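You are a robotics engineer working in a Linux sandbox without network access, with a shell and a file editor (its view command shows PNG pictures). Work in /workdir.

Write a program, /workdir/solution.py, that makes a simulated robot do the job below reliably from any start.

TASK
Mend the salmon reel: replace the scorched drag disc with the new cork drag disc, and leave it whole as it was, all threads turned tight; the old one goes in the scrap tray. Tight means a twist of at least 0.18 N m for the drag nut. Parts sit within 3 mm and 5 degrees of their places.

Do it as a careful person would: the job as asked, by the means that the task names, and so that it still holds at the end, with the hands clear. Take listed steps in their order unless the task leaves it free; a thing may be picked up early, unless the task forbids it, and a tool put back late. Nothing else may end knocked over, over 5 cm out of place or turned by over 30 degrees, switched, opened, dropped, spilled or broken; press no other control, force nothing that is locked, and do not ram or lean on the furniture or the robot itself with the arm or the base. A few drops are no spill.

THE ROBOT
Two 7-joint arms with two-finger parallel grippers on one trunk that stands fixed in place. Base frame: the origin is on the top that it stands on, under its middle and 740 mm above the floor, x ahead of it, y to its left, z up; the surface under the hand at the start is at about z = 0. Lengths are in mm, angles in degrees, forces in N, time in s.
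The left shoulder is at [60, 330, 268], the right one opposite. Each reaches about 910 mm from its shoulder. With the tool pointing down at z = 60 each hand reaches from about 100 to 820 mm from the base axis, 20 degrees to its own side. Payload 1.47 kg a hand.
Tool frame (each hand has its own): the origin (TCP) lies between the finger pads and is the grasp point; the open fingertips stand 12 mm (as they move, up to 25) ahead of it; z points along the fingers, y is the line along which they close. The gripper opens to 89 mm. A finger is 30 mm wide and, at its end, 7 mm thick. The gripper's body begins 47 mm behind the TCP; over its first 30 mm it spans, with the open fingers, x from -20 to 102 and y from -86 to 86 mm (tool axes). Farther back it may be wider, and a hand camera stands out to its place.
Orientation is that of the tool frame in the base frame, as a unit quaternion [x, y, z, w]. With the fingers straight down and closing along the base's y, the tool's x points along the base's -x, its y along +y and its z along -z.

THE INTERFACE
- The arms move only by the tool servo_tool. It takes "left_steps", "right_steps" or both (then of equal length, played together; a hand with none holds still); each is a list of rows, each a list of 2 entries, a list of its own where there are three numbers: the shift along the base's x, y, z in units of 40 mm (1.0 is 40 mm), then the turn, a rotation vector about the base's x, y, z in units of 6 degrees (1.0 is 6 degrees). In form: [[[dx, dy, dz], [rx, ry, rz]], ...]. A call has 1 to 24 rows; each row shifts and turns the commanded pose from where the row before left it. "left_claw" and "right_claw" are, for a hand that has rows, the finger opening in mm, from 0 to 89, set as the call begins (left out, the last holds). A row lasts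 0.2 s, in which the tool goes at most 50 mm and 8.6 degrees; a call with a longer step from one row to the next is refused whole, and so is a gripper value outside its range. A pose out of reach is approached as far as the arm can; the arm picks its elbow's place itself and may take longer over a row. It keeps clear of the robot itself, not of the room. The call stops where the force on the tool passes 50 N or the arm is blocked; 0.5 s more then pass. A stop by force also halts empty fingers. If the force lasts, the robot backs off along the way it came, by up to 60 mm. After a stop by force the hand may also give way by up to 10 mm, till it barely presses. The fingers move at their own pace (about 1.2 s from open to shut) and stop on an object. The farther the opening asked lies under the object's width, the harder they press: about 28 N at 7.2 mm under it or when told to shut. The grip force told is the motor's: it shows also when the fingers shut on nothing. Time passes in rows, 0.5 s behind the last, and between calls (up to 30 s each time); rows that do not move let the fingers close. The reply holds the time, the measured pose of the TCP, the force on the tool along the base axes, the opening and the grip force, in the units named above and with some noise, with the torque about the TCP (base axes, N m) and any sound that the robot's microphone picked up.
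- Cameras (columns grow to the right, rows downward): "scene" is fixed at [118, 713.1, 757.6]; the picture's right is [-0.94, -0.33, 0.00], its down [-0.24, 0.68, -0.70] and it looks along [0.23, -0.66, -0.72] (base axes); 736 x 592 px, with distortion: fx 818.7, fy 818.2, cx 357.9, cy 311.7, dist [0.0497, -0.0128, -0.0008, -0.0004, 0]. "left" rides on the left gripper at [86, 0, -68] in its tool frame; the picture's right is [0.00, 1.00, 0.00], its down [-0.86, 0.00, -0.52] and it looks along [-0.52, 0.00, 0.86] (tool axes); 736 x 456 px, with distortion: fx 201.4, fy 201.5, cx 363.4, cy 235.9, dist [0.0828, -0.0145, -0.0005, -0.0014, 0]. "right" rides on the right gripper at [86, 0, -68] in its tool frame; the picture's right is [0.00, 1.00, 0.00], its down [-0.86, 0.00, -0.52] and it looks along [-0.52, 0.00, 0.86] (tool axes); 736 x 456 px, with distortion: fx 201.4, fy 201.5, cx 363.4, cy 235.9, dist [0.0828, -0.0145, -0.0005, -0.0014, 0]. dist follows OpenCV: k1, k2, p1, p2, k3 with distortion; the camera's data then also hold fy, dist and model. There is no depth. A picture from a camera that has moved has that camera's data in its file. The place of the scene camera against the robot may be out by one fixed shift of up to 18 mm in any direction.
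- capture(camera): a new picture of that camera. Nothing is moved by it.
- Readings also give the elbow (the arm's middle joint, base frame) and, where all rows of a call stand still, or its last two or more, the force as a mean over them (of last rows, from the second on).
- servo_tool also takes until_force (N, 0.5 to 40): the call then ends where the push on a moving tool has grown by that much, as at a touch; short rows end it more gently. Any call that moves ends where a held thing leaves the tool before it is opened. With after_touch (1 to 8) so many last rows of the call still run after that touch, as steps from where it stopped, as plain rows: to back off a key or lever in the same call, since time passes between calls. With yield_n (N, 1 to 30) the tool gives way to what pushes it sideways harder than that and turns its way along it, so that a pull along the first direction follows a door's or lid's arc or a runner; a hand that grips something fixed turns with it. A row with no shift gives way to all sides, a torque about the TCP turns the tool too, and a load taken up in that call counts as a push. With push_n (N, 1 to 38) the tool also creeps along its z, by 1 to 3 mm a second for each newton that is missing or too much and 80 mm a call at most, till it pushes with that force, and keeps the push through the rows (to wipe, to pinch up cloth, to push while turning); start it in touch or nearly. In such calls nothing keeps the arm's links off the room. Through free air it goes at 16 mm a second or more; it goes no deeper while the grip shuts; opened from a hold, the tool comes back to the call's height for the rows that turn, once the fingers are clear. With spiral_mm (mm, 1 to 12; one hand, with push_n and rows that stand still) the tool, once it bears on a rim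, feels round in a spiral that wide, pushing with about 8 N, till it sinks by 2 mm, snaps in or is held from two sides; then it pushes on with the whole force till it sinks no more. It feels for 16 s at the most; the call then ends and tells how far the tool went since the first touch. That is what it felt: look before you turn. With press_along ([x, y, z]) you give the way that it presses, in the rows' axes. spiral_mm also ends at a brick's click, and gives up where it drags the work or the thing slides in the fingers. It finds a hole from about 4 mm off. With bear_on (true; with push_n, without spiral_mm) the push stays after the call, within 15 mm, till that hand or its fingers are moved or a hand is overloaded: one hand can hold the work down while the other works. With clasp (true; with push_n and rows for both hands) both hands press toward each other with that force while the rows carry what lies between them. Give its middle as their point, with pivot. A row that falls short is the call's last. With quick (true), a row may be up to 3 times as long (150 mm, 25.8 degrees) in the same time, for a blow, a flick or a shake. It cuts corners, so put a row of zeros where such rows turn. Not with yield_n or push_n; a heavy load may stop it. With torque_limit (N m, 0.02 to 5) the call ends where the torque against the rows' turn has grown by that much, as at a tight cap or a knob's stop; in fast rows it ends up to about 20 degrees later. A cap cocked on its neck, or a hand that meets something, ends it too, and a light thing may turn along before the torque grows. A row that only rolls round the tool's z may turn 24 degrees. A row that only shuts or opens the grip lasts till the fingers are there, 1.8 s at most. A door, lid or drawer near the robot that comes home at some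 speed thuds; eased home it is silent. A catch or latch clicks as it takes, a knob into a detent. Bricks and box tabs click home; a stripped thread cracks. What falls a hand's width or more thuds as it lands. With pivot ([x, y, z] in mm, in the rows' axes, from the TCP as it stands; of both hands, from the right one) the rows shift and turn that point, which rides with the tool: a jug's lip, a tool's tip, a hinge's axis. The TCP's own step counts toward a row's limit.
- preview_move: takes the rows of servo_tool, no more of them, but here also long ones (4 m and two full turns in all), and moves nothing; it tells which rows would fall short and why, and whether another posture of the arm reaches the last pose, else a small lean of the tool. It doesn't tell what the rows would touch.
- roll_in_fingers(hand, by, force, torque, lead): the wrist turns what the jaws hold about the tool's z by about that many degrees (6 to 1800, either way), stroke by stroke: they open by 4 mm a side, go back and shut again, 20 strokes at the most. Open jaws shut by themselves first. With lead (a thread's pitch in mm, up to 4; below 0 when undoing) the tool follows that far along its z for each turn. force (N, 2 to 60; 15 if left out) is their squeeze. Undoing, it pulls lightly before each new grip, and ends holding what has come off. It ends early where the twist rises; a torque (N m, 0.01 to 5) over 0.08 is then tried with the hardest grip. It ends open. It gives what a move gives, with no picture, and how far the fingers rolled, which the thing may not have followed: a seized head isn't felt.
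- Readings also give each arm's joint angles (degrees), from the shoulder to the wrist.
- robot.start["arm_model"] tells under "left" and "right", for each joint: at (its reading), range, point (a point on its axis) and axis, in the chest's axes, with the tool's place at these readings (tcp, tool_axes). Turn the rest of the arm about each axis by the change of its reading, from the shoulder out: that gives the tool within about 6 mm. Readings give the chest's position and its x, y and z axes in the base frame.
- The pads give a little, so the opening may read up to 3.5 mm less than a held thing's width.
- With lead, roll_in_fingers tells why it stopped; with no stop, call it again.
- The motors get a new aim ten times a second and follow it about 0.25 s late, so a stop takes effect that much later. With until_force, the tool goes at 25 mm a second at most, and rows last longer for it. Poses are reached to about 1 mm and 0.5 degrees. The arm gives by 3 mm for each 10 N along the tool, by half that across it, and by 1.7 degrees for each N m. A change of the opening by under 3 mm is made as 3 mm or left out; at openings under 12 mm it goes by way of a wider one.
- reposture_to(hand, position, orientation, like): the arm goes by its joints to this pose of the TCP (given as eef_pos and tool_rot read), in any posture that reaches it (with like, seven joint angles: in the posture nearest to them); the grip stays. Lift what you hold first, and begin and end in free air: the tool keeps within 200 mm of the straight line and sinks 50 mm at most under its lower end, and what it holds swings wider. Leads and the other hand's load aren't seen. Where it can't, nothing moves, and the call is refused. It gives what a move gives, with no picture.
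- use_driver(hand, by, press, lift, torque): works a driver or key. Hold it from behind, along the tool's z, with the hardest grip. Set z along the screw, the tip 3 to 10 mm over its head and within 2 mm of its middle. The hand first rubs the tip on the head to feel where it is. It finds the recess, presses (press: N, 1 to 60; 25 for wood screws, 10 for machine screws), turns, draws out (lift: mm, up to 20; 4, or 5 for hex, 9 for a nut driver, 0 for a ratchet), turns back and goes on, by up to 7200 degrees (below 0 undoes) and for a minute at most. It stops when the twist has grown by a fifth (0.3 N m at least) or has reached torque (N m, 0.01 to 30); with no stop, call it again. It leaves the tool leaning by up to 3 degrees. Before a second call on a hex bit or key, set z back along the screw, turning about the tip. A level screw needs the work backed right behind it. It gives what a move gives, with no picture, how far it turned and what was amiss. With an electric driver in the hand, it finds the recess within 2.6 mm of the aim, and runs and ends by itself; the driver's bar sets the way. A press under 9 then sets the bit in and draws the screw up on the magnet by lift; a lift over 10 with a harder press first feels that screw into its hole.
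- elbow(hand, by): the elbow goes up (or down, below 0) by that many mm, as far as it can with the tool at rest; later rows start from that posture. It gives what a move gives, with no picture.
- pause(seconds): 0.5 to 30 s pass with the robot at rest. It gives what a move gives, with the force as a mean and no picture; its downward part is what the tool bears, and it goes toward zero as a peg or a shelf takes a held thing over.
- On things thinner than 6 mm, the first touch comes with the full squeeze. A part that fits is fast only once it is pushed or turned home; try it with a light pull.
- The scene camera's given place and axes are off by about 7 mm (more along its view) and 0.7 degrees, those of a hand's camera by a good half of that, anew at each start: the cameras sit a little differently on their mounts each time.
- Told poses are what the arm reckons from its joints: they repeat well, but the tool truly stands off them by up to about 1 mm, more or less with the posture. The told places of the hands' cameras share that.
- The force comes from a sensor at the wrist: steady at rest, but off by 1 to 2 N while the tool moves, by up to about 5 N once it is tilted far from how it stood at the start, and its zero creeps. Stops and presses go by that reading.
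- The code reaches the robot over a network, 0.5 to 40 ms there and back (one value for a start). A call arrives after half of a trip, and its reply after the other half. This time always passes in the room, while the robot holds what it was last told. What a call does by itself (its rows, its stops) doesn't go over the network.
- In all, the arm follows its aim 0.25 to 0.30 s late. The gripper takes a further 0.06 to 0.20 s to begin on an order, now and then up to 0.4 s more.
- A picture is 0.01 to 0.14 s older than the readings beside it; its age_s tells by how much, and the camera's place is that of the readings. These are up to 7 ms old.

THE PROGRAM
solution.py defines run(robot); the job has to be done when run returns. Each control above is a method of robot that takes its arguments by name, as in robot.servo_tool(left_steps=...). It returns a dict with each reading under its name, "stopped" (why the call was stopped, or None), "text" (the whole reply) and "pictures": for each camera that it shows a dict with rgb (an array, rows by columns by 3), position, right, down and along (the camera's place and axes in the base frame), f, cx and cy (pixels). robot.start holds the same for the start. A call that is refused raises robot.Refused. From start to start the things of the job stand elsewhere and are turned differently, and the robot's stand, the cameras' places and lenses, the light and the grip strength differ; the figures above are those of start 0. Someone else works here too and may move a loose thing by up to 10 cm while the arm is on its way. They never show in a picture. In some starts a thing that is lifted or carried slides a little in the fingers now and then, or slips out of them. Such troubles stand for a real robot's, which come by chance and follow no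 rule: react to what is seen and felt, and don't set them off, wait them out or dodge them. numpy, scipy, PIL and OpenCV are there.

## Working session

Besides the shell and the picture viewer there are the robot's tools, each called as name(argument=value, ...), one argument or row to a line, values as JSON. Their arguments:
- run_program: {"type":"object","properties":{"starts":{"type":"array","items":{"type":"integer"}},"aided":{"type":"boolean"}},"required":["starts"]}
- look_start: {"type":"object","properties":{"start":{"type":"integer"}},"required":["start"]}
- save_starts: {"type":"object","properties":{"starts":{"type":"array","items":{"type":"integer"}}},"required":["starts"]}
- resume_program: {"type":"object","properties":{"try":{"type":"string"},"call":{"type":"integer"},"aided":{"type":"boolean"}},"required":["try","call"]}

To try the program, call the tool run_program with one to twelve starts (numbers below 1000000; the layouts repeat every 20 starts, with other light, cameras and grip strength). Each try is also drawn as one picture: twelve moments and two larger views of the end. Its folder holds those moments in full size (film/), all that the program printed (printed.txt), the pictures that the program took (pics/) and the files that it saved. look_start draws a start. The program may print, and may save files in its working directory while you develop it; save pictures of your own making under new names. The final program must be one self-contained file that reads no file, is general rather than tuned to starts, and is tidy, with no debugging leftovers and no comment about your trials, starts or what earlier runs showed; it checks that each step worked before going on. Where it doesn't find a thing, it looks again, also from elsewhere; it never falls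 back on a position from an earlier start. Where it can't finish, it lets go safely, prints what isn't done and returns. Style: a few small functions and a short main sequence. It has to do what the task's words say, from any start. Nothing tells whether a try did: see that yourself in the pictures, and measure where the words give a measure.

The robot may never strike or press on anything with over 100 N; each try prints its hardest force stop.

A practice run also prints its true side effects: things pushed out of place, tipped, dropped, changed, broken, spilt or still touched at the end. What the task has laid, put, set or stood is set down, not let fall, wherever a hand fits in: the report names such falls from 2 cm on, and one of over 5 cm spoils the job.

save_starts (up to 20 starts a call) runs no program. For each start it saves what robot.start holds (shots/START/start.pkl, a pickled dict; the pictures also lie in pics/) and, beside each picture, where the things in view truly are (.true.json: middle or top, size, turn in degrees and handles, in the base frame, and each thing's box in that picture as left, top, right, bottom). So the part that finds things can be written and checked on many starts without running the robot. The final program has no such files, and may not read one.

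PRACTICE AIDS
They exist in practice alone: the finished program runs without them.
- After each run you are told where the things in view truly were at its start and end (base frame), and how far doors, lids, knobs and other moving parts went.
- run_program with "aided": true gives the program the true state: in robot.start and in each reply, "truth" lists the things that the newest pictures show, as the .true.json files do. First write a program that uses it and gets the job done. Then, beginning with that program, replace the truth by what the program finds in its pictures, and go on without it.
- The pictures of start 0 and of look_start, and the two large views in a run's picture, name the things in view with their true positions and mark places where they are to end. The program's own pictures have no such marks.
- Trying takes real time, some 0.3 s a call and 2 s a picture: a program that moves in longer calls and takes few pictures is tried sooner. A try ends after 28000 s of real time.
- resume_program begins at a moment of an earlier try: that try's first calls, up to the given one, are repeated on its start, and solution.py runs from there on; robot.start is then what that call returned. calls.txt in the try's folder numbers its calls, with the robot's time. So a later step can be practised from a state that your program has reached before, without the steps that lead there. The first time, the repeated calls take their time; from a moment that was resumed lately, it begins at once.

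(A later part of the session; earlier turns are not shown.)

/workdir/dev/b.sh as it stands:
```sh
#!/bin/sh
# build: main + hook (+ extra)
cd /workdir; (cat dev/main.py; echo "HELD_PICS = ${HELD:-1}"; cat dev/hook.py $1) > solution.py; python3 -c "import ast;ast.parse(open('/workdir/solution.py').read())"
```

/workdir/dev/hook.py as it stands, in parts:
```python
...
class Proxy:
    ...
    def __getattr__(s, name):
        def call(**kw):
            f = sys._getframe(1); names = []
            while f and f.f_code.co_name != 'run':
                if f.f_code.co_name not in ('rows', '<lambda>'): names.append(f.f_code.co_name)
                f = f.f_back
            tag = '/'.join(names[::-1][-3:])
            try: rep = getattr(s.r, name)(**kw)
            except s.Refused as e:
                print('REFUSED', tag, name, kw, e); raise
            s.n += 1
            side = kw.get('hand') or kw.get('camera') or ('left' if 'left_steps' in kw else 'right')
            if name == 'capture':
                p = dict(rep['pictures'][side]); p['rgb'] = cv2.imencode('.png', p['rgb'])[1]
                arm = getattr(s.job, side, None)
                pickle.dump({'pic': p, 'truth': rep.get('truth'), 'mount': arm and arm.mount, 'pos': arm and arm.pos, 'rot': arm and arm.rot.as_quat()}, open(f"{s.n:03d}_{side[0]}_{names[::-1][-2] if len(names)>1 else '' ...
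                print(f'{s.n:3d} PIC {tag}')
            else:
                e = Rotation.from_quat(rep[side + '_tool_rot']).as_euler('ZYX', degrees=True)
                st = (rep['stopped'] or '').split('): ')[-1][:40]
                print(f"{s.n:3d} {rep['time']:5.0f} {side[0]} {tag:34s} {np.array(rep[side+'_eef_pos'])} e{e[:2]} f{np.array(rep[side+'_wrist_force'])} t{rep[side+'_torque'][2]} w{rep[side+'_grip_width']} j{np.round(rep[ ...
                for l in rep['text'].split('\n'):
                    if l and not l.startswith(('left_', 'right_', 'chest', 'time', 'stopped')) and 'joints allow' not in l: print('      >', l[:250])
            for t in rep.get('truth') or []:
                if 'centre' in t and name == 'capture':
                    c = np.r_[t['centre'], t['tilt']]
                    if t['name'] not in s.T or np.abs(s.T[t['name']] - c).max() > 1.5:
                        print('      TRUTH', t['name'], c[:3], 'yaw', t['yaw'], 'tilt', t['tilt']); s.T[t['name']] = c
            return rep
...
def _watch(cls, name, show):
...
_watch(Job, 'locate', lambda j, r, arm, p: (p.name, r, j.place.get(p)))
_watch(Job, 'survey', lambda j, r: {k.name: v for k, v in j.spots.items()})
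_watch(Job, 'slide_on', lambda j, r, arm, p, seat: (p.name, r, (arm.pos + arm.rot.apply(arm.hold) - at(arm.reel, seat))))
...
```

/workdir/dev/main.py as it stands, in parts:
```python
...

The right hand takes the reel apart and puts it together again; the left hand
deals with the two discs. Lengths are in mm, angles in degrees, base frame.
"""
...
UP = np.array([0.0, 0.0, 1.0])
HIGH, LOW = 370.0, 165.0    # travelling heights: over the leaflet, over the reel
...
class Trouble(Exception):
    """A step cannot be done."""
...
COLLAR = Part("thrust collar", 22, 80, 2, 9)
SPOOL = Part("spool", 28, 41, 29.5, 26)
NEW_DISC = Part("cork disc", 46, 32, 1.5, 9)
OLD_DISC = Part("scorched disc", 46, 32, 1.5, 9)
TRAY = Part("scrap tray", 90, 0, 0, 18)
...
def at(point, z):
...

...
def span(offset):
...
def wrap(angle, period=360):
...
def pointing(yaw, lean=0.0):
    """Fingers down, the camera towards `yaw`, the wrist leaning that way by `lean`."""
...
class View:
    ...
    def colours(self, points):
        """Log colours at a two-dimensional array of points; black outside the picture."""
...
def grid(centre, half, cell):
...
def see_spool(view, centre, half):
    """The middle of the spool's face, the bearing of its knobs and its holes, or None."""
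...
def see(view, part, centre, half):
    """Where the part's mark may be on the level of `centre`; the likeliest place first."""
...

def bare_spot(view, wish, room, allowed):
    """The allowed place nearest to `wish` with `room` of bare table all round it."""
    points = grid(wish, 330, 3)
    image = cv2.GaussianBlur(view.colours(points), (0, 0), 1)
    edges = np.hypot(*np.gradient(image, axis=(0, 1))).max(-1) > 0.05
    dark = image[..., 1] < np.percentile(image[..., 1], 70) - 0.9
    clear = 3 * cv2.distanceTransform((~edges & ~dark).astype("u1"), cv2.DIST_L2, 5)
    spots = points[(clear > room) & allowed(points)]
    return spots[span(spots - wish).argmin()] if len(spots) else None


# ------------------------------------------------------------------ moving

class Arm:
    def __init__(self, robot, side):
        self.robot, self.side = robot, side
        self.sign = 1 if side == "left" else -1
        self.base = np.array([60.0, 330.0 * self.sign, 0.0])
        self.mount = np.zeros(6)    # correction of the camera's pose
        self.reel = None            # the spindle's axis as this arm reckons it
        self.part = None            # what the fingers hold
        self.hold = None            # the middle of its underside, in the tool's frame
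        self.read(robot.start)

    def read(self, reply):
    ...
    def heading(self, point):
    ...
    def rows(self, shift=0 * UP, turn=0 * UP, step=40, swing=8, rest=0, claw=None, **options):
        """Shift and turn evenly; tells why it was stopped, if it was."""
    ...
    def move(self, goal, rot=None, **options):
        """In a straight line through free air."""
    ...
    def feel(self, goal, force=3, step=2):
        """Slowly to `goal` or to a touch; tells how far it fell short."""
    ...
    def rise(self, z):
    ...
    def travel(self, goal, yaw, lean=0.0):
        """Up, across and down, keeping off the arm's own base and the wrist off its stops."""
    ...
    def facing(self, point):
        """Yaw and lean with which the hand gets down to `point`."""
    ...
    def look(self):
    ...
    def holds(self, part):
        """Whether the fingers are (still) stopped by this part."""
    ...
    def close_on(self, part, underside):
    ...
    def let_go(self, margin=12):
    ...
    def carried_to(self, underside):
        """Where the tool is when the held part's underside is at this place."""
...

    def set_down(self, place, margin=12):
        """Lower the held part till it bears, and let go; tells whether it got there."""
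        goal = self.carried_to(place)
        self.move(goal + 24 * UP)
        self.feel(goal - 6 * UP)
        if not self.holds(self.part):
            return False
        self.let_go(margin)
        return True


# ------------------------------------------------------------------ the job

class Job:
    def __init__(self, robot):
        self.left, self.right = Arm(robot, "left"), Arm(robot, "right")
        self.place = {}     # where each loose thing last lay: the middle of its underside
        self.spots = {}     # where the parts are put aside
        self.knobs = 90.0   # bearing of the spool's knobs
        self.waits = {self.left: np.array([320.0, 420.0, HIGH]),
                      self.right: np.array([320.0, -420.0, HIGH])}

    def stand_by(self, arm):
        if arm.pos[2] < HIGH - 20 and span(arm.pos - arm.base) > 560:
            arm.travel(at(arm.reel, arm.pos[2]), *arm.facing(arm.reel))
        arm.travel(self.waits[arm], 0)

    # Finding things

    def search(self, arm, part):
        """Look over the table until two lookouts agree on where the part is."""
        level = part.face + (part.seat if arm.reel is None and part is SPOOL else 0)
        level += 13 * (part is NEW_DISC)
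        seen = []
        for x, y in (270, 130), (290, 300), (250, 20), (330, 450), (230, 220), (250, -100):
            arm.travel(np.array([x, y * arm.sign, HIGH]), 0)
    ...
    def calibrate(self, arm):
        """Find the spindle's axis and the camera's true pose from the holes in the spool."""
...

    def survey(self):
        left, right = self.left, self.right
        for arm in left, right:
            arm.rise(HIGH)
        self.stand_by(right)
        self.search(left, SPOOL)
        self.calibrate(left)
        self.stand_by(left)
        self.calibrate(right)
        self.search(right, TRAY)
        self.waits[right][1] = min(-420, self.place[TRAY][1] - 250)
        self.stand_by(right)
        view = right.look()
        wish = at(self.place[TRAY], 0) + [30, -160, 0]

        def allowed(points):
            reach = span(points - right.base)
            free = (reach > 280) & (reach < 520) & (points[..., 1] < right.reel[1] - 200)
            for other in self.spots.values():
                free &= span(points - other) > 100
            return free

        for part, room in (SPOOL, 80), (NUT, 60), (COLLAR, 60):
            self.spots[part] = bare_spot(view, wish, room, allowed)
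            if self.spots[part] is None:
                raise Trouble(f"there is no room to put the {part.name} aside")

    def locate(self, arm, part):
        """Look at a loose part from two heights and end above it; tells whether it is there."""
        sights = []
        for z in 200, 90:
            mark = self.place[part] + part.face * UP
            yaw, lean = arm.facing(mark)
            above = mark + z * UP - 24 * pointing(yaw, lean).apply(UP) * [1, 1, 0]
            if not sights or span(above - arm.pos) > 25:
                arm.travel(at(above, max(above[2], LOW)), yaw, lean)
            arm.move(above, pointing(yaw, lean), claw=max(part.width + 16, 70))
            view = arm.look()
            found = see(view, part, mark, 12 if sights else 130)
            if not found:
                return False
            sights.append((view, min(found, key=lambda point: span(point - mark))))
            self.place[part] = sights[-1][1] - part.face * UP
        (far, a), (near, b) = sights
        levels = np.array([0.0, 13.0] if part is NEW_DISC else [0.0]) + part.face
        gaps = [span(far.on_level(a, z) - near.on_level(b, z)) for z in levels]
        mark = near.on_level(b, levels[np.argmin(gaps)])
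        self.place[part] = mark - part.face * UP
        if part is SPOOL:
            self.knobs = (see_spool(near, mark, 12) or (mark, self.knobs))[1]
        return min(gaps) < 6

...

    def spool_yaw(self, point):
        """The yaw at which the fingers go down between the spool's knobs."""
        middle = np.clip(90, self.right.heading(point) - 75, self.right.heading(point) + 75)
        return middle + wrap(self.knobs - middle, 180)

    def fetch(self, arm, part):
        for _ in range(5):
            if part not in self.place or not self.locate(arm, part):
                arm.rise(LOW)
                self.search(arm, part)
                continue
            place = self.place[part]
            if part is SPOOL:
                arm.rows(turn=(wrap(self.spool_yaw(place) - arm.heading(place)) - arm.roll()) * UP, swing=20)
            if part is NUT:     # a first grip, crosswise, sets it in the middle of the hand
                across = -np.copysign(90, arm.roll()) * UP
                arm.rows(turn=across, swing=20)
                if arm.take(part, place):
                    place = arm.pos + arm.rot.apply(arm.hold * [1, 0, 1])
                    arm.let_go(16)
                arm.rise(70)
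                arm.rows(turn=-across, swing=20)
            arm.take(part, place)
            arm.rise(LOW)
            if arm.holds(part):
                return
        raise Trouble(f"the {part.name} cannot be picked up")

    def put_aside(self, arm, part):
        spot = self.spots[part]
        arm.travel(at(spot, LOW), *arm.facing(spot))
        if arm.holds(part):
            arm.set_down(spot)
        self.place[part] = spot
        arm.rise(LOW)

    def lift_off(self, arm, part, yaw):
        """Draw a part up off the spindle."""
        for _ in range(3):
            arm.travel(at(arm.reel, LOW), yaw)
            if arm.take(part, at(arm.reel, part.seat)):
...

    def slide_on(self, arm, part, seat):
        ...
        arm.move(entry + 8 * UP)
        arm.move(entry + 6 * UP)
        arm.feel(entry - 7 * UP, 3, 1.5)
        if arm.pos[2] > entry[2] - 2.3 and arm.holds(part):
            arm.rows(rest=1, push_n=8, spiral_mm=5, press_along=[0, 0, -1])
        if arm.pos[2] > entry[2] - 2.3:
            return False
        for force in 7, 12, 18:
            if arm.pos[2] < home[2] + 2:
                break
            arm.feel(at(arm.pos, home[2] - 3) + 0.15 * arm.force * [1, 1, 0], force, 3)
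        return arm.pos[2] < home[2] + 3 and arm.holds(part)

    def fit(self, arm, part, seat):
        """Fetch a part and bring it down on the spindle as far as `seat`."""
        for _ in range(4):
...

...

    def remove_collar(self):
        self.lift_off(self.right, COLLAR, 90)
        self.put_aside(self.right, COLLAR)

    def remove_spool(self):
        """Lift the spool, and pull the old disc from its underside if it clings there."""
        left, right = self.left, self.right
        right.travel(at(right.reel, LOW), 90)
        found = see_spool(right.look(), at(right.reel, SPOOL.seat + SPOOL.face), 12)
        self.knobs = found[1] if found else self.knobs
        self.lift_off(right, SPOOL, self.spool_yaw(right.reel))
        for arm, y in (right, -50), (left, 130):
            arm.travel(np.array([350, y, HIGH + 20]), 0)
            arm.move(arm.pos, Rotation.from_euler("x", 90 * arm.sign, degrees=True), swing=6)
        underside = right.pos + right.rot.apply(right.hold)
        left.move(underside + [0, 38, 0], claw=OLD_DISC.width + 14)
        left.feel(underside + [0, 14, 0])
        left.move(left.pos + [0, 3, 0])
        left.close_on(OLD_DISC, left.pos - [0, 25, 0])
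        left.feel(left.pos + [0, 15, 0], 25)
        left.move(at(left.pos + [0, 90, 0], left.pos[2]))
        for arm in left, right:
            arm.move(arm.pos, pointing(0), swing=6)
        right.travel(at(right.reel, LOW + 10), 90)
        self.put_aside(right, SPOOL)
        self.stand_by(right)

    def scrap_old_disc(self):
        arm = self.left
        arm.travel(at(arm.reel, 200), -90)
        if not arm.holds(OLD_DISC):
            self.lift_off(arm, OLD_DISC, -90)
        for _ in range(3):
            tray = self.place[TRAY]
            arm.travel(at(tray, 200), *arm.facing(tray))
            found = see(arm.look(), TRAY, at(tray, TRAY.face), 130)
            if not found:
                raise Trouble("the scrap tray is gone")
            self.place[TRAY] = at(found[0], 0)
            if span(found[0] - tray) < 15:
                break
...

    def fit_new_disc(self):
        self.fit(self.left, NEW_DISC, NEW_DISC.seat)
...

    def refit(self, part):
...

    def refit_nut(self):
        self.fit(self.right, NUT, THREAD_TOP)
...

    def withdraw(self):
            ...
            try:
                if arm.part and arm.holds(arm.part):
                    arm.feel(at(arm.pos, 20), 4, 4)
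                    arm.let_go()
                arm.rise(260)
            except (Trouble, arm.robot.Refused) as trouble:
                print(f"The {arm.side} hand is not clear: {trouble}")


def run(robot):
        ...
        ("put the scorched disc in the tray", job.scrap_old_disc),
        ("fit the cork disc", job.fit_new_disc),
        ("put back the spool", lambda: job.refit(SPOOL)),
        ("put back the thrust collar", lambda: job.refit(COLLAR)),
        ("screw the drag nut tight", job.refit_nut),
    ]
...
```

```bash
cd /workdir; python3 - <<'E'
s=open('dev/main.py').read()
def rep(a,b,cnt=1):
    global s
    assert s.count(a)>=1, a
    s=s.replace(a,b)
def between(a,b,new):
    global s
    i=s.index(a); j=s.index(b,i)
    s=s[:i]+new+s[j:]
rep('''The right hand takes the reel apart and puts it together again; the left hand
deals with the two discs.''','''The right hand deals with the nut, the collar and the scorched disc, the left
hand with the spool and the cork disc.''')
between('def bare_spot','# ------------------------------------------------------------------ moving','''def bare_spots(view, room):
    """The places with `room` of bare table all round them."""
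    points = grid(at(view.origin, 0), 360, 3)
    image = cv2.GaussianBlur(view.colours(points), (0, 0), 1)
    edges = np.hypot(*np.gradient(image, axis=(0, 1))).max(-1) > 0.05
    dark = image[..., 1] < np.percentile(image[..., 1], 70) - 0.9
    clear = 3 * cv2.distanceTransform((~edges & ~dark).astype("u1"), cv2.DIST_L2, 5)
    return points[clear > room]


''')
rep('''        self.reel = None            # the spindle's axis as this arm reckons it
''','''        self.reel = None            # the spindle's axis as this arm reckons it
        self.spots = []             # free places where it can put parts aside
''')
between('    def set_down(self, place','# ------------------------------------------------------------------ the job','''    def set_down(self, place, margin=12):
        """Lower the held part till it bears, and let go unless something was in the way."""
        goal = self.carried_to(place)
        self.move(goal + 50 * UP)
        self.feel(goal - 6 * UP)
        if not self.holds(self.part) or self.pos[2] > goal[2] + 8:
            return False
        self.let_go(margin)
        return True


''')
between('        self.spots = {}     # where the parts','    # Finding things','''        self.knobs = 90.0   # bearing of the spool's knobs

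    def stand_by(self, arm):
        arm.travel(np.array([320.0, 420.0 * arm.sign, HIGH]), 0)

''')
between('    def survey(self):','    def locate(self','''    def find_room(self, arm, room):
        """Note the bare places on this arm's side, the handiest first."""
        self.stand_by(arm)
        spots = bare_spots(arm.look(), room)
        reach = span(spots - arm.base)
        aside = (spots[:, 1] - arm.reel[1]) * arm.sign
        spots = spots[(reach > 250) & (reach < 520) & (aside > 250) & (spots[:, 0] > 220)]
        arm.spots = spots[np.argsort(span(spots - arm.reel - [70, 470 * arm.sign, 0]))]

    def survey(self):
        left, right = self.left, self.right
        for arm in left, right:
            arm.rise(HIGH)
        self.stand_by(right)
        self.search(left, SPOOL)
        self.calibrate(left)
        self.stand_by(left)
        self.calibrate(right)
        self.search(right, TRAY)
        self.find_room(right, 65)

''')
between('    def spool_yaw(self','    def fetch(self','''    def spool_yaw(self, point):
        """The yaw at which the fingers go down between the spool's knobs."""
        middle = np.clip(-90, self.left.heading(point) - 75, self.left.heading(point) + 75)
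        return middle + wrap(self.knobs - middle, 180)

''')
between('    def put_aside(self','    def lift_off(self','''    def put_aside(self, arm, part):
        while arm.holds(part):
            if not len(arm.spots):
                raise Trouble(f"there is no room to put the {part.name} aside")
            spot = self.place[part] = arm.spots[0]
            arm.spots = arm.spots[span(arm.spots - spot) > 100]
            arm.travel(at(spot, LOW), *arm.facing(spot))
            if arm.holds(part):
                arm.set_down(spot)
            arm.rise(LOW)

''')
between('        arm.move(entry + 6 * UP)','    def fit(self','''        arm.move(entry + 6 * UP)
        for _ in range(3):      # it may catch on the spindle's tip and on the step under the thread
            arm.feel(at(arm.pos, home[2] - 3))
            if arm.holds(part) and arm.pos[2] > home[2] + 2.3:
                wide = 5 if arm.pos[2] > entry[2] - 3 else 2
                arm.rows(rest=1, push_n=8, spiral_mm=wide, press_along=[0, 0, -1])
            if not arm.holds(part) or arm.pos[2] < home[2] + 2.3:
                break
        return arm.holds(part) and arm.pos[2] < home[2] + 2.3

''')
between('    def remove_collar(self','    def fit_new_disc','''    def remove_collar(self):
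        self.lift_off(self.right, COLLAR, 90)
        self.put_aside(self.right, COLLAR)
        self.stand_by(self.right)

    def remove_spool(self):
        """Lift the spool, and pull the old disc from its underside if it clings there."""
        left, right = self.left, self.right
        self.find_room(left, 110)
        left.travel(at(left.reel, LOW), -90)
        found = see_spool(left.look(), at(left.reel, SPOOL.seat + SPOOL.face), 12)
        self.knobs = found[1] if found else self.knobs
        self.lift_off(left, SPOOL, self.spool_yaw(left.reel))
        for arm, y in (left, 50), (right, -130):
            arm.travel(np.array([350, y, HIGH + 20]), 0)
            arm.move(arm.pos, Rotation.from_euler("x", 90 * arm.sign, degrees=True), swing=6)
        underside = left.pos + left.rot.apply(left.hold)
        right.move(underside - [0, 38, 0], claw=OLD_DISC.width + 14)
        right.feel(underside - [0, 14, 0])
        right.move(right.pos - [0, 3, 0])
        right.close_on(OLD_DISC, right.pos + [0, 25, 0])
        right.feel(right.pos - [0, 15, 0], 25)
        right.move(right.pos - [0, 110, 0])
        for arm in right, left:
            arm.move(arm.pos, pointing(0), swing=6)
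        self.put_aside(left, SPOOL)

    def scrap_old_disc(self):
        arm = self.right
        if not arm.holds(OLD_DISC):
            self.lift_off(arm, OLD_DISC, 90)
        for _ in range(3):
            tray = self.place[TRAY]
            arm.travel(at(tray, 200), *arm.facing(tray))
            found = see(arm.look(), TRAY, at(tray, TRAY.face), 130)
            if not found:
                raise Trouble("the scrap tray is gone")
            self.place[TRAY] = at(found[0], 0)
            if span(found[0] - tray) < 15:
                break
        if not arm.holds(OLD_DISC) or not arm.set_down(at(self.place[TRAY], 4), 5):
            raise Trouble("the scorched disc was lost on the way")
        arm.rise(LOW)
        if not see(arm.look(), OLD_DISC, at(self.place[TRAY], 4 + OLD_DISC.face), 30):
            print("The scorched disc cannot be made out in the tray.")
        self.stand_by(arm)

''')
between('    def fit_new_disc','    def refit_nut','''    def refit(self, arm, part):
        self.fit(arm, part, part.seat)
        arm.let_go()
        arm.rise(LOW)

''')
between('            try:\n                if arm.part and','            except (Trouble, arm.robot','''            try:
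                if arm.part and span(arm.pos - arm.reel) < 12 and arm.pos[2] < 135:
                    arm.let_go()
                elif arm.part:
                    self.put_aside(arm, arm.part)
                arm.rise(260)
''')
rep('''        ("fit the cork disc", job.fit_new_disc),
        ("put back the spool", lambda: job.refit(SPOOL)),
        ("put back the thrust collar", lambda: job.refit(COLLAR)),
''','''        ("fit the cork disc", lambda: job.refit(job.left, NEW_DISC)),
        ("put back the spool", lambda: job.refit(job.left, SPOOL)),
        ("clear the way", lambda: job.stand_by(job.left)),
        ("put back the thrust collar", lambda: job.refit(job.right, COLLAR)),
''')
open('dev/main.py','w').write(s)

h=open('dev/hook.py').read()
h=h.replace("_watch(Job, 'survey', lambda j, r: {k.name: v for k, v in j.spots.items()})","_watch(Job, 'find_room', lambda j, r, arm, room: (len(arm.spots), arm.spots[:1]))")
h=h.replace("""                print(f'{s.n:3d} PIC {tag}')
""","""                held = ''
                if arm and arm.part:
                    H = {'drag nut': 11.5, 'thrust collar': 4.5, 'spool': 23.5, 'cork disc': 4.5, 'scorched disc': 4.5}[arm.part.name]
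                    for t in rep.get('truth') or []:
                        if 'centre' in t and t['name'].replace('drag disc', 'disc').replace('reel ', '') == arm.part.name:
                            held = f" HELD {arm.part.name} off {arm.rot.inv().apply(np.array(t['centre']) - H * UP - arm.pos) - arm.hold} tilt {t['tilt']} w {arm.opening}"
                print(f'{s.n:3d} PIC {tag}{held}')
""")
open('dev/hook.py','w').write(h)
E
grep -n "waits\|self.spots\[" dev/main.py; dev/b.sh
```

```text
(no output)
```

run_program(
  starts=[11,4,7,15,8,19],
  aided=true,
)

```text
start 11: the program ran to its end; ended at 493 s after 378 calls; force stops 0; side effects: none; picture: runs/018_start11/film.png
truly, at the start (base frame, mm): cork drag disc middle [235.0, 441.0, 18.0], turned -104.0 degrees; reel spool middle [160.0, 150.0, 64.0], turned -90.0 degrees; thrust collar middle [160.0, 150.0, 84.0], turned -90.0 degrees; drag nut middle [160.0, 150.0, 101.0], turned -90.0 degrees; reel scrap top [230.0, -160.0, 4.0], turned -90.0 degrees; reel leaflet middle [399.0, 216.0, 133.0], turned -89.0 degrees; scrap tray middle [230.0, -160.0, 11.0], turned -90.0 degrees; disc rest middle [235.0, 441.0, 7.0], turned -104.0 degrees
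truly, at the end (base frame, mm): 
move                 [319.4 420.1 370.9] e[-0.1  0. ] f[ 0.5 -0.5 -0.4] t-0.01 w39.7 j[8, -41, -16, 127, -11, 93, -6] 
362   476 r new/locate/travel                  [ 320.5 -418.8  370.2] e[52.   0.2] f[-0.5  0.1 -0.1] t0.0 w50.8 j[6, -41, -15, 127, -10, 93, -58] 
363   478 r travel/_move2/move                 [ 350.  -229.2  370.4] e[89.8  0. ] f[-0.4 -0.1  0. ] t0.0 w50.8 j[23, -32, -3, 123, -1, 89, -69] 
364   481 r travel/_move2/move                 [ 350.  -226.9  208.4] e[89.8  0.1] f[-0.5 -0.2 -0.1] t0.01 w50.8 j[23, -31, -3, 149, -2, 62, -69] 
365   482 r locate/_move2/move                 [ 349.9 -228.6  209.5] e[89.8  0.1] f[-0.6  0.2  0. ] t0.01 w70.1 j[23, -32, -3, 149, -2, 63, -69] 
366   483 r new/locate/look                    [ 350.  -228.6  209.6] e[89.8  0.1] f[-0.8  0.2  0.3] t0.01 w70.1 j[23, -32, -3, 149, -2, 63, -69] 
367 PIC new/locate/look
368   484 r locate/_move2/move                 [ 349.6 -227.6   99.3] e[90.4 -0.2] f[-0.7 -0.3 -0.1] t-0.01 w70.1 j[23, -19, -4, 160, -2, 39, -70] 
369   485 r new/locate/look                    [ 349.4 -227.9   99.3] e[90.4 -0.3] f[-0.3 -0.1  0.1] t-0.01 w70.1 j[23, -19, -4, 160, -2, 39, -70] 
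370 PIC new/locate/look
   == locate ('thrust collar', np.True_, array([ 349.3, -227.7,    0. ]))
371   486 r take/_move2/move                   [ 349.2 -227.3   52.2] e[90.3 -0.2] f[-0.7 -0.4  0.6] t0.0 w38.1 j[24, -10, -4, 162, -1, 28, -70] 
372   488 r fetch/take/feel                    [ 348.9 -228.    26.8] e[90.4 -0.2] f[-0.9 -0.5  0.3] t0.0 w38.1 j[24, -4, -5, 162, 0, 21, -71] 
373   489 r take/_move2/move                   [ 348.9 -228.    27.1] e[90.4 -0.2] f[-1.  -0.3  0. ] t0.0 w38.1 j[24, -4, -5, 162, 0, 21, -71] 
374   490 r take/close_on/grip                 [ 348.9 -228.    27.1] e[90.4 -0.2] f[-0.8  0.   0.1] t0.0 w21.1 j[24, -4, -5, 162, 0, 21, -71] 
375   492 r rise/_move2/move                   [ 349.2 -228.3  165.3] e[90.3 -0.2] f[-0.4 -0.2 -0.3] t0.0 w19.5 j[23, -28, -4, 154, -2, 54, -69] 
376 PIC fetch/rise/_move2
377   492 r rise/_move2/move                   [ 349.  -228.   168.4] e[90.3 -0.2] f[-1.  -0.2  0.2] t-0.01 w9.6 j[23, -29, -4, 154, -2, 54, -69] the held thing left the tool; the comman
      > heard: thud
Stopped: the right hand does not get to [ 349. -228.  175.]. Not done: put back the thrust collar; screw the drag nut tight.
378   493 r rise/_move2/move                   [ 349.3 -228.2  259.7] e[90.3 -0.2] f[-0.7  0.   0.2] t-0.01 w9.6 j[23, -34, -3, 142, -2, 71, -69]

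start 4: the program ran to its end; ended at 468 s after 363 calls; force stops 0; side effects: none; picture: runs/018_start4/film.png
truly, at the start (base frame, mm): cork drag disc middle [118.0, 171.0, 18.0], turned -122.0 degrees; reel spool middle [160.0, -50.0, 64.0], turned -90.0 degrees; drag nut middle [160.0, -50.0, 101.0], turned -90.0 degrees; reel leaflet middle [446.0, -10.0, 133.0], turned -81.0 degrees; scrap tray middle [230.0, -360.0, 11.0], turned -90.0 degrees
truly, at the end (base frame, mm): 
193.  370.5] e[-36.4   0.1] f[-0.2  0.5  0.7] t-0.02 w70.4 j[27, -50, 6, 132, 5, 98, -5] 
346   452 l travel/_move2/move                 [119.7 166.3 370.3] e[-70.1  10.2] f[-0.4  0.3  0.5] t-0.02 w70.4 j[42, -51, 15, 130, 8, 110, -18] 
347   453 l travel/_move2/move                 [120.  164.8 221.6] e[-70.   10.7] f[-0.9  0.2  0.8] t-0.02 w70.4 j[44, -57, 20, 157, 13, 89, -18] 
348   454 l locate/_move2/move                 [119.9 165.5 223. ] e[-69.9  10. ] f[-0.4  0.3  0.4] t-0.02 w70.4 j[44, -58, 19, 157, 14, 90, -18] 
349   455 l new/locate/look                    [119.9 165.6 222.7] e[-70.   10.1] f[-0.4  0.3  0.2] t-0.02 w70.4 j[44, -58, 19, 157, 14, 90, -18] 
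350 PIC new/locate/look
351   456 l locate/_move2/move                 [119.4 167.5 111.6] e[-69.9  10.6] f[-0.4  0.7  0.7] t-0.02 w70.4 j[47, -51, 26, 172, 20, 68, -17] 
352   457 l new/locate/look                    [119.4 167.5 111.7] e[-69.9  10.5] f[-0.5  0.5  0.7] t-0.03 w70.4 j[47, -51, 26, 172, 20, 68, -17] 
353 PIC new/locate/look
   == locate ('cork disc', False, array([118. , 170.8,  13. ]))
354   458 l rise/_move2/move                   [119.5 167.5 164.7] e[-69.9  10.4] f[-0.6  0.7  0.4] t-0.03 w70.4 j[46, -57, 22, 166, 16, 80, -18] 
355   460 l rise/_move2/move                   [119.5 166.8 370.3] e[-69.9  10.4] f[-0.8  0.4  0.3] t-0.05 w70.4 j[42, -51, 14, 130, 8, 110, -18] 
356   462 l travel/_move2/move                 [269.8 130.  369.9] e[-0.1  0.3] f[-0.3  0.5  0.6] t-0.02 w70.4 j[14, -38, 19, 125, 12, 92, 30] 
357   463 l travel/_move2/move                 [269.7 129.9 370.4] e[0.  0.1] f[-0.3  0.1  0.7] t-0.02 w70.4 j[14, -38, 19, 125, 11, 92, 30] 
358   464 l new/search/look                    [269.6 129.9 370.3] e[-0.1  0.1] f[-0.2  0.   0.7] t-0.02 w70.4 j[14, -38, 19, 125, 12, 92, 30] 
359 PIC new/search/look
360   466 l travel/_move2/move                 [290.2 300.2 369.9] e[-0.1 -0.3] f[-0.4  0.2  1. ] t-0.02 w70.4 j[10, -47, -2, 132, -1, 95, 9] 
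361   467 l travel/_move2/move                 [290.  300.4 369.8] e[0.5 0.1] f[-0.5  0.2  0.6] t-0.03 w70.4 j[10, -47, -1, 131, -1, 96, 9] 
362   468 l new/search/look                    [290.1 300.3 369.9] e[0.5 0.1] f[-0.6  0.2  0.5] t-0.02 w70.4 j[10, -47, -1, 131, -1, 96, 9] 
363 PIC new/search/look
   == search ('cork disc', array([118. , 169.7,  13. ]))
Stopped: the cork disc cannot be picked up. Not done: fit the cork disc; put back the spool; clear the way; put back the thrust collar; screw the drag nut tight.

start 7: the program ran to its end; ended at 547 s after 436 calls; force stops 0; side effects: none; picture: runs/018_start7/film.png
truly, at the start (base frame, mm): cork drag disc middle [65.0, 188.0, 18.0], turned -60.0 degrees; reel spool middle [210.0, 0.0, 64.0], turned -90.0 degrees; thrust collar middle [210.0, 0.0, 84.0], turned -90.0 degrees; drag nut middle [210.0, 0.0, 101.0], turned -90.0 degrees; reel scrap top [280.0, -310.0, 4.0], turned -90.0 degrees; reel leaflet middle [512.0, 48.0, 133.0], turned -106.0 degrees; scrap tray middle [280.0, -310.0, 11.0], turned -90.0 degrees
truly, at the end (base frame, mm): cork drag disc middle [210.0, 0.0, 37.0], turned -71.0 degrees; reel spool middle [281.0, 469.0, 24.0], turned -89.0 degrees; thrust collar middle [343.0, -547.0, 5.0], turned -90.0 degrees; drag nut middle [281.0, -470.0, 12.0], turned 17.0 degrees; scorched drag disc middle [282.0, -311.0, 9.0], turned 85.0 degrees; reel scrap top [280.0, -310.0, 4.0], turned -90.0 degrees; scrap tray middle [280.0, -310.0, 11.0], turned -90.0 degrees; reel leaflet middle [512.0, 48.0, 133.0], turned -106.0 degrees; disc rest middle [65.0, 188.0, 7.0], turned -60.0 degrees
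 -0.1] t0.0 w70.6 j[-18, -44, -12, 153, -9, 71, -114] 
419   531 l locate/_move2/move                 [280.4 468.8 225.6] e[-90.4   0.1] f[-0.1  0.2 -0.3] t0.0 w70.6 j[-18, -44, -12, 153, -9, 71, -114] 
420   532 l new/locate/look                    [280.4 468.8 225.7] e[-90.4   0.1] f[-0.1  0.1 -0.3] t0.0 w70.6 j[-18, -44, -12, 153, -9, 71, -114] 
421 PIC new/locate/look
422   533 l locate/_move2/move                 [280.8 470.5 116.3] e[-89.8  -0.2] f[-0.1 -0.1 -0.1] t0.0 w70.6 j[-18, -34, -16, 166, -12, 47, -114] 
423   534 l new/locate/look                    [280.7 470.6 116.4] e[-89.8  -0.2] f[ 0.   0.2 -0.2] t0.0 w70.6 j[-18, -34, -16, 166, -12, 47, -114] 
424 PIC new/locate/look
   == locate ('spool', False, array([281.1, 470.6,   0. ]))
425   535 l rise/_move2/move                   [280.9 470.7 165.1] e[-89.9  -0.2] f[0.2 0.  0. ] t0.02 w70.6 j[-19, -41, -14, 162, -10, 58, -114] 
426   537 l rise/_move2/move                   [280.8 470.2 369.7] e[-89.9  -0.2] f[-0.2  0.1 -0.3] t0.0 w70.6 j[-17, -42, -10, 128, -6, 93, -114] 
427   538 l travel/_move2/move                 [276.2 307.2 369.2] e[-48.7  -0. ] f[0.1 0.4 0.2] t0.0 w70.6 j[-26, -53, 16, 132, 13, 100, -63] 
428   540 l travel/_move2/move                 [269.9 130.2 370.6] e[-0.2  0. ] f[ 0.   0.3 -0.2] t0.0 w70.6 j[-40, -63, 39, 121, 37, 111, -5] 
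429   542 l search/travel/lift_elbow           [269.6 130.5 370.3] e[-0.5  0.1] f[-0.1  0.1 -0.2] t0.0 w70.6 j[19, -38, 16, 125, 10, 92, 32] 
      > left hand out of reach, approached as far as the arm can: row 1
430   543 l travel/_move2/move                 [269.6 130.4 370.4] e[0.1 0.1] f[-0.2  0.2 -0.1] t0.0 w70.6 j[19, -38, 16, 125, 10, 92, 32] 
431   544 l new/search/look                    [269.6 130.4 370.4] e[0.1 0.1] f[-0.2  0.2  0. ] t0.0 w70.6 j[19, -38, 16, 125, 10, 92, 32] 
432 PIC new/search/look
433   546 l travel/_move2/move                 [289.9 299.9 369.6] e[0.1 0.1] f[ 0.   0.  -0.3] t0.0 w70.6 j[15, -47, -4, 131, -3, 96, 12] 
434   546 l travel/_move2/move                 [290.6 299.6 370.2] e[ 0.1 -0.2] f[-0.3  0.1 -0.4] t0.0 w70.6 j[15, -47, -4, 131, -3, 95, 12] 
435   547 l new/search/look                    [290.5 299.6 370.2] e[ 0.1 -0.2] f[-0.4  0.1 -0.2] t-0.01 w70.6 j[15, -47, -4, 131, -3, 95, 12] 
436 PIC new/search/look
   == search ('spool', array([281. , 469.2,   0. ]))
Stopped: the spool cannot be picked up. Not done: put back the spool; clear the way; put back the thrust collar; screw the drag nut tight.

start 15: the program ran to its end; ended at 736 s after 529 calls; force stops 0; side effects: none; picture: runs/018_start15/film.png
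truly, at the start (base frame, mm): cork drag disc middle [256.0, 280.0, 18.0], turned -113.0 degrees; reel spool middle [260.0, 0.0, 64.0], turned -90.0 degrees; thrust collar middle [260.0, 0.0, 84.0], turned -90.0 degrees; drag nut middle [260.0, 0.0, 101.0], turned -90.0 degrees; reel scrap top [330.0, -310.0, 4.0], turned -90.0 degrees; reel leaflet middle [545.0, -125.0, 133.0], turned -97.0 degrees; disc rest middle [256.0, 280.0, 7.0], turned -113.0 degrees; scrap tray middle [330.0, -310.0, 11.0], turned -90.0 degrees
truly, at the end (base frame, mm): reel spool middle [260.0, 0.0, 65.0], turned -90.0 degrees; drag nut middle [260.0, 0.0, 101.0], turned 32.0 degrees; scorched drag disc middle [331.0, -313.0, 9.0], turned 89.0 degrees; reel scrap top [330.0, -310.0, 4.0], turned -90.0 degrees; reel leaflet middle [545.0, -125.0, 133.0], turned -97.0 degrees; disc rest middle [256.0, 280.0, 7.0], turned -113.0 degrees; scrap tray middle [330.0, -310.0, 11.0], turned -90.0 degrees
  0.2] f[-0.5 -0.5  0.3] t-0.08 w35.9 j[30, -8, 29, 143, 6, 44, 13] the torque grew by the amount asked; the
514   715 r refit_nut/screw_down               [259.7  -0.  125.7] e[39.2  0.2] f[ 0.3 -0.3  0. ] t0.18 w35.9 j[29, -8, 29, 143, 6, 44, 15] 
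515   716 r refit_nut/screw_down               [259.6  -0.  125.7] e[36.7  0.2] f[-0.1 -0.2  0.7] t0.27 w35.9 j[29, -8, 30, 143, 6, 44, 18] 
516   718 r refit_nut/screw_down               [259.6  -0.  125.7] e[34.3  0.2] f[ 1.1 -0.5 -0.2] t0.1 w35.9 j[29, -8, 30, 143, 6, 44, 20] 
517   719 r refit_nut/screw_down               [259.6  -0.  125.7] e[31.8  0.2] f[ 0.8 -1.2 -0.2] t0.04 w35.9 j[29, -8, 30, 143, 6, 44, 22] 
518   720 r refit_nut/screw_down               [259.9   0.2 125.6] e[29.7  0.1] f[ 1.3 -0.6  0.3] t-0.29 w35.7 j[29, -8, 30, 143, 6, 44, 24] the torque grew by the amount asked; the
519   721 r refit_nut/screw_down               [259.8   0.1 125.6] e[27.8  0.1] f[ 0.4 -0.6  0.6] t0.2 w35.7 j[28, -8, 30, 143, 6, 44, 26] 
520   723 r refit_nut/screw_down               [259.8   0.1 125.6] e[25.2 -0. ] f[ 0.9 -1.  -0.2] t0.16 w35.7 j[28, -8, 30, 143, 6, 44, 29] 
521   724 r refit_nut/screw_down               [259.8   0.1 125.6] e[22.7 -0. ] f[ 0.2 -0.7  0.2] t-0.01 w35.3 j[28, -8, 31, 143, 6, 44, 31] 
522   726 r refit_nut/screw_down               [259.7   0.1 125.6] e[20.3 -0.2] f[ 0.5 -0.7 -0.1] t0.08 w35.3 j[28, -8, 31, 143, 6, 44, 34] 
523   727 r refit_nut/screw_down               [259.7   0.1 125.6] e[17.8 -0.1] f[ 0.5 -0.2  0.1] t0.37 w34.9 j[28, -8, 31, 143, 6, 44, 36] 
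524   728 r nut_top/let_go/grip                [259.7   0.1 125.6] e[17.4 -0.1] f[ 0.9 -0.4  0. ] t0.0 w49.6 j[28, -8, 31, 143, 6, 44, 36] 
525   729 r nut_top/_move2/move                [260.2   0.8 155.9] e[17.4 -0. ] f[ 0.6 -0.3  0.2] t0.0 w49.6 j[28, -12, 30, 141, 8, 50, 35] 
526   730 r new/nut_top/grip                   [259.5   0.1 155.1] e[17.4 -0. ] f[ 0.7 -0.5 -0.1] t0.0 w13.7 j[28, -12, 30, 141, 8, 50, 35] 
527   734 r new/nut_top/feel                   [260.7   0.1 137.6] e[17.4 -0. ] f[ 0.3 -1.   0.5] t0.0 w13.7 j[28, -10, 31, 142, 7, 46, 36] the force on the tool changed by as much
528   734 r rise/_move2/move                   [260.3  -0.2 165.3] e[17.4 -0.1] f[ 0.6 -0.2 -0.2] t0.0 w13.7 j[28, -13, 30, 140, 8, 52, 35] 
   == nut_top 112.63637566535482
The reel is mended.
529   736 r rise/_move2/move                   [260.2   0.  259.6] e[17.4 -0. ] f[ 0.8 -0.5 -0.2] t-0.01 w13.7 j[28, -20, 27, 129, 10, 69, 33]

start 8: the program ran to its end; ended at 506 s after 383 calls; force stops 1, the hardest at 52 N; side effects: none; picture: runs/018_start8/film.png
truly, at the start (base frame, mm): cork drag disc middle [231.0, 158.0, 18.0], turned -78.0 degrees; reel spool middle [210.0, -50.0, 64.0], turned -90.0 degrees; thrust collar middle [210.0, -50.0, 84.0], turned -90.0 degrees; drag nut middle [210.0, -50.0, 101.0], turned -90.0 degrees; reel scrap top [280.0, -360.0, 4.0], turned -90.0 degrees; reel leaflet middle [477.0, 56.0, 133.0], turned -81.0 degrees; disc rest middle [231.0, 158.0, 7.0], turned -78.0 degrees; scrap tray middle [280.0, -360.0, 11.0], turned -90.0 degrees
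truly, at the end (base frame, mm): cork drag disc middle [210.0, -50.0, 37.0], turned -75.0 degrees; reel spool middle [295.0, 425.0, 24.0], turned -89.0 degrees; thrust collar middle [345.0, -596.0, 5.0], turned -90.0 degrees; drag nut middle [281.0, -518.0, 12.0], turned 34.0 degrees; scorched drag disc middle [279.0, -356.0, 9.0], turned 89.0 degrees; reel scrap top [280.0, -360.0, 4.0], turned -90.0 degrees; scrap tray middle [280.0, -360.0, 11.0], turned -90.0 degrees; disc rest middle [231.0, 158.0, 7.0], turned -78.0 degrees; reel leaflet middle [477.0, 56.0, 133.0], turned -81.0 degrees
/travel/lift_elbow           [294.4 424.7 225.9] e[-90.1   0.1] f[-0.3 -0.3 -0.1] t-0.01 w44.0 j[-12, -46, -8, 154, -6, 71, -106] 
      > left hand out of reach, approached as far as the arm can: row 1
      > stops so far: 1, the hardest at 52 N
372   494 l travel/_move2/move                 [293.5 424.9 226. ] e[-90.2   0.2] f[-0.4 -0.2  0.1] t-0.02 w44.0 j[-12, -46, -8, 155, -6, 71, -106] 
      > stops so far: 1, the hardest at 52 N
373   496 l locate/_move2/move                 [294.5 424.7 225.6] e[-89.9  -0.3] f[-0.5  0.   0.2] t-0.01 w70.0 j[-12, -46, -9, 154, -6, 71, -106] 
      > stops so far: 1, the hardest at 52 N
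374   497 l new/locate/look                    [294.5 424.7 225.6] e[-89.9  -0.3] f[-0.5 -0.1  0.1] t-0.01 w70.0 j[-12, -46, -9, 154, -6, 71, -106] 
      > stops so far: 1, the hardest at 52 N
375 PIC new/locate/look
      TRUTH reel spool [295. 424.  24.] yaw -89.0 tilt 0
376   498 l locate/_move2/move                 [293.2 425.7 117.1] e[-89.9  -0.2] f[-0.7 -0.1  0.5] t-0.01 w70.0 j[-12, -36, -12, 168, -9, 49, -105] 
      > stops so far: 1, the hardest at 52 N
377   499 l new/locate/look                    [292.7 425.4 116.7] e[-89.9  -0.1] f[-0.2 -0.4  0.1] t-0.01 w70.0 j[-12, -36, -12, 168, -9, 49, -105] 
      > stops so far: 1, the hardest at 52 N
378 PIC new/locate/look
   == locate ('spool', np.True_, array([293.9, 424.6,   0. ]))
379   500 l refit/fit/fetch                    [293.3 425.4 116.1] e[0.7 0.2] f[-0.2 -0.4  0.2] t0.0 w70.0 j[-29, -36, 8, 168, 6, 48, -26] 
      > stops so far: 1, the hardest at 52 N
380   502 l take/_move2/move                   [294.1 424.5  80.2] e[0.6 0.2] f[-0.5 -0.5  0.3] t-0.01 w44.0 j[-29, -29, 8, 171, 7, 38, -26] 
      > stops so far: 1, the hardest at 52 N
381   504 l fetch/take/feel                    [294.7 425.3  62.1] e[0.6 0.2] f[-0.1 -0.4  0.8] t-0.01 w44.0 j[-29, -24, 8, 171, 6, 33, -26] the force on the tool changed by as much
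      > stops so far: 1, the hardest at 52 N
382   505 l rise/_move2/move                   [293.9 425.1 165.7] e[0.6 0. ] f[-0.1 -0.1  0.3] t-0.01 w44.0 j[-28, -42, 6, 163, 5, 60, -26] 
      > stops so far: 1, the hardest at 52 N
Stopped: the spool cannot be picked up. Not done: put back the spool; clear the way; put back the thrust collar; screw the drag nut tight.
383   506 l rise/_move2/move                   [293.4 424.9 259.4] e[0.6 0.1] f[-0.1  0.1  0.2] t-0.01 w44.0 j[-29, -46, 5, 149, 4, 77, -26] 
      > stops so far: 1, the hardest at 52 N

start 19: the program ran to its end; ended at 357 s after 264 calls; force stops 0; side effects: none; picture: runs/018_start19/film.png
truly, at the start (base frame, mm): cork drag disc middle [201.0, 325.0, 18.0], turned -92.0 degrees; reel spool middle [210.0, 150.0, 64.0], turned -90.0 degrees; thrust collar middle [210.0, 150.0, 84.0], turned -90.0 degrees; drag nut middle [210.0, 150.0, 101.0], turned -90.0 degrees; reel scrap top [280.0, -160.0, 4.0], turned -90.0 degrees; reel leaflet middle [524.0, 63.0, 133.0], turned -88.0 degrees; scrap tray middle [280.0, -160.0, 11.0], turned -90.0 degrees; disc rest middle [201.0, 325.0, 7.0], turned -92.0 degrees
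truly, at the end (base frame, mm): cork drag disc middle [201.0, 325.0, 18.0], turned -92.0 degrees; reel spool middle [335.0, 748.0, 17.0], turned 60.0 degrees; thrust collar middle [373.0, -397.0, 5.0], turned -90.0 degrees; drag nut middle [311.0, -320.0, 12.0], turned 21.0 degrees; scorched drag disc middle [389.0, -257.0, 5.0], turned 89.0 degrees; reel scrap top [280.0, -160.0, 4.0], turned -90.0 degrees; scrap tray middle [280.0, -160.0, 11.0], turned -90.0 degrees; reel leaflet middle [524.0, 63.0, 133.0], turned -88.0 degrees; disc rest middle [201.0, 325.0, 7.0], turned -92.0 degrees
HELD spool off [ 1.2  0.4 -0.5] tilt 0 w 28.1
      TRUTH reel spool [282. 620. 360.] yaw -90.0 tilt 0
252   339 l put_aside/travel/lift_elbow        [282.4 620.9 390.7] e[-90.1  -0.2] f[-0.3 -0.3 -1.6] t0.01 w28.1 j[-40, -21, -10, 110, -3, 90, -140] 
      > left hand out of reach, approached as far as the arm can: row 1
253   340 l travel/_move2/move                 [281.9 620.9 269.6] e[-90.1  -0.2] f[-0.3 -0.2  0.5] t0.01 w15.6 j[-42, -22, -10, 131, -4, 70, -140] the held thing left the tool; the comman
      > heard: thud
Stopped: the left hand does not get to [282. 621. 165.]. Not done: take off the spool; put the scorched disc in the tray; fit the cork disc; put back the spool; clear the way; put back the thrust collar; screw the drag nut tight.
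254   342 r withdraw/put_aside/travel          [ 350.9 -155.1  389. ] e[108.6  -0.1] f[ 0.1 -0.1 -0.6] t-0.02 w46.0 j[23, -26, 6, 115, 2, 91, -80] 
255   343 r travel/_move2/move                 [ 387.7 -256.   388.5] e[89.8 -0.1] f[ 0.5  0.  -0.1] t-0.02 w46.0 j[15, -26, -2, 115, -1, 91, -76] 
256 PIC put_aside/travel/_move2 HELD scorched disc off [-1.   0.3 -1.2] tilt 179 w 46.0
      TRUTH reel spool [335. 748.  17.] yaw 60.0 tilt 171
      TRUTH scorched drag disc [ 388. -257.  369.] yaw 89.0 tilt 179
257   345 r travel/_move2/move                 [ 388.5 -255.9  164.9] e[89.8  0.4] f[ 0.4  0.  -0.6] t-0.02 w46.0 j[16, -21, -3, 149, -2, 52, -76] 
258 PIC put_aside/travel/_move2 HELD scorched disc off [ 0.1 -0.6 -0.8] tilt 179 w 46.0
      TRUTH scorched drag disc [ 388. -256.  145.] yaw 89.0 tilt 179
259   346 r set_down/_move2/move               [ 388.4 -256.3   76.2] e[89.8  0.3] f[ 0.2 -0.3 -0.2] t-0.02 w46.0 j[16, -9, -3, 155, -2, 33, -76] 
260   352 r put_aside/set_down/feel            [ 389.1 -256.3   27.6] e[89.8  0.3] f[ 0.4  0.1 -0.4] t-0.01 w46.0 j[16, 1, -3, 156, -1, 23, -76] 
261   353 r put_aside/set_down/feel            [ 389.  -256.5   24.7] e[89.8  0.3] f[ 0.4 -0.3  0.7] t-0.02 w46.0 j[16, 2, -3, 156, -1, 22, -76] the force on the tool changed by as much
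262   354 r set_down/let_go/grip               [ 389.  -256.5   24.6] e[89.8  0.3] f[ 0.4  0.2 -0.1] t-0.02 w58.0 j[16, 2, -3, 156, -1, 22, -76] 
263   356 r rise/_move2/move                   [ 388.4 -256.8  164.7] e[89.8  0.3] f[ 0.5  0.  -0.5] t-0.02 w58.0 j[16, -22, -3, 149, -2, 52, -76] 
264   357 r rise/_move2/move                   [ 388.9 -256.5  260.6] e[89.8  0.3] f[ 0.4 -0.2 -0.4] t-0.03 w58.0 j[16, -27, -2, 138, -2, 70, -76]
```

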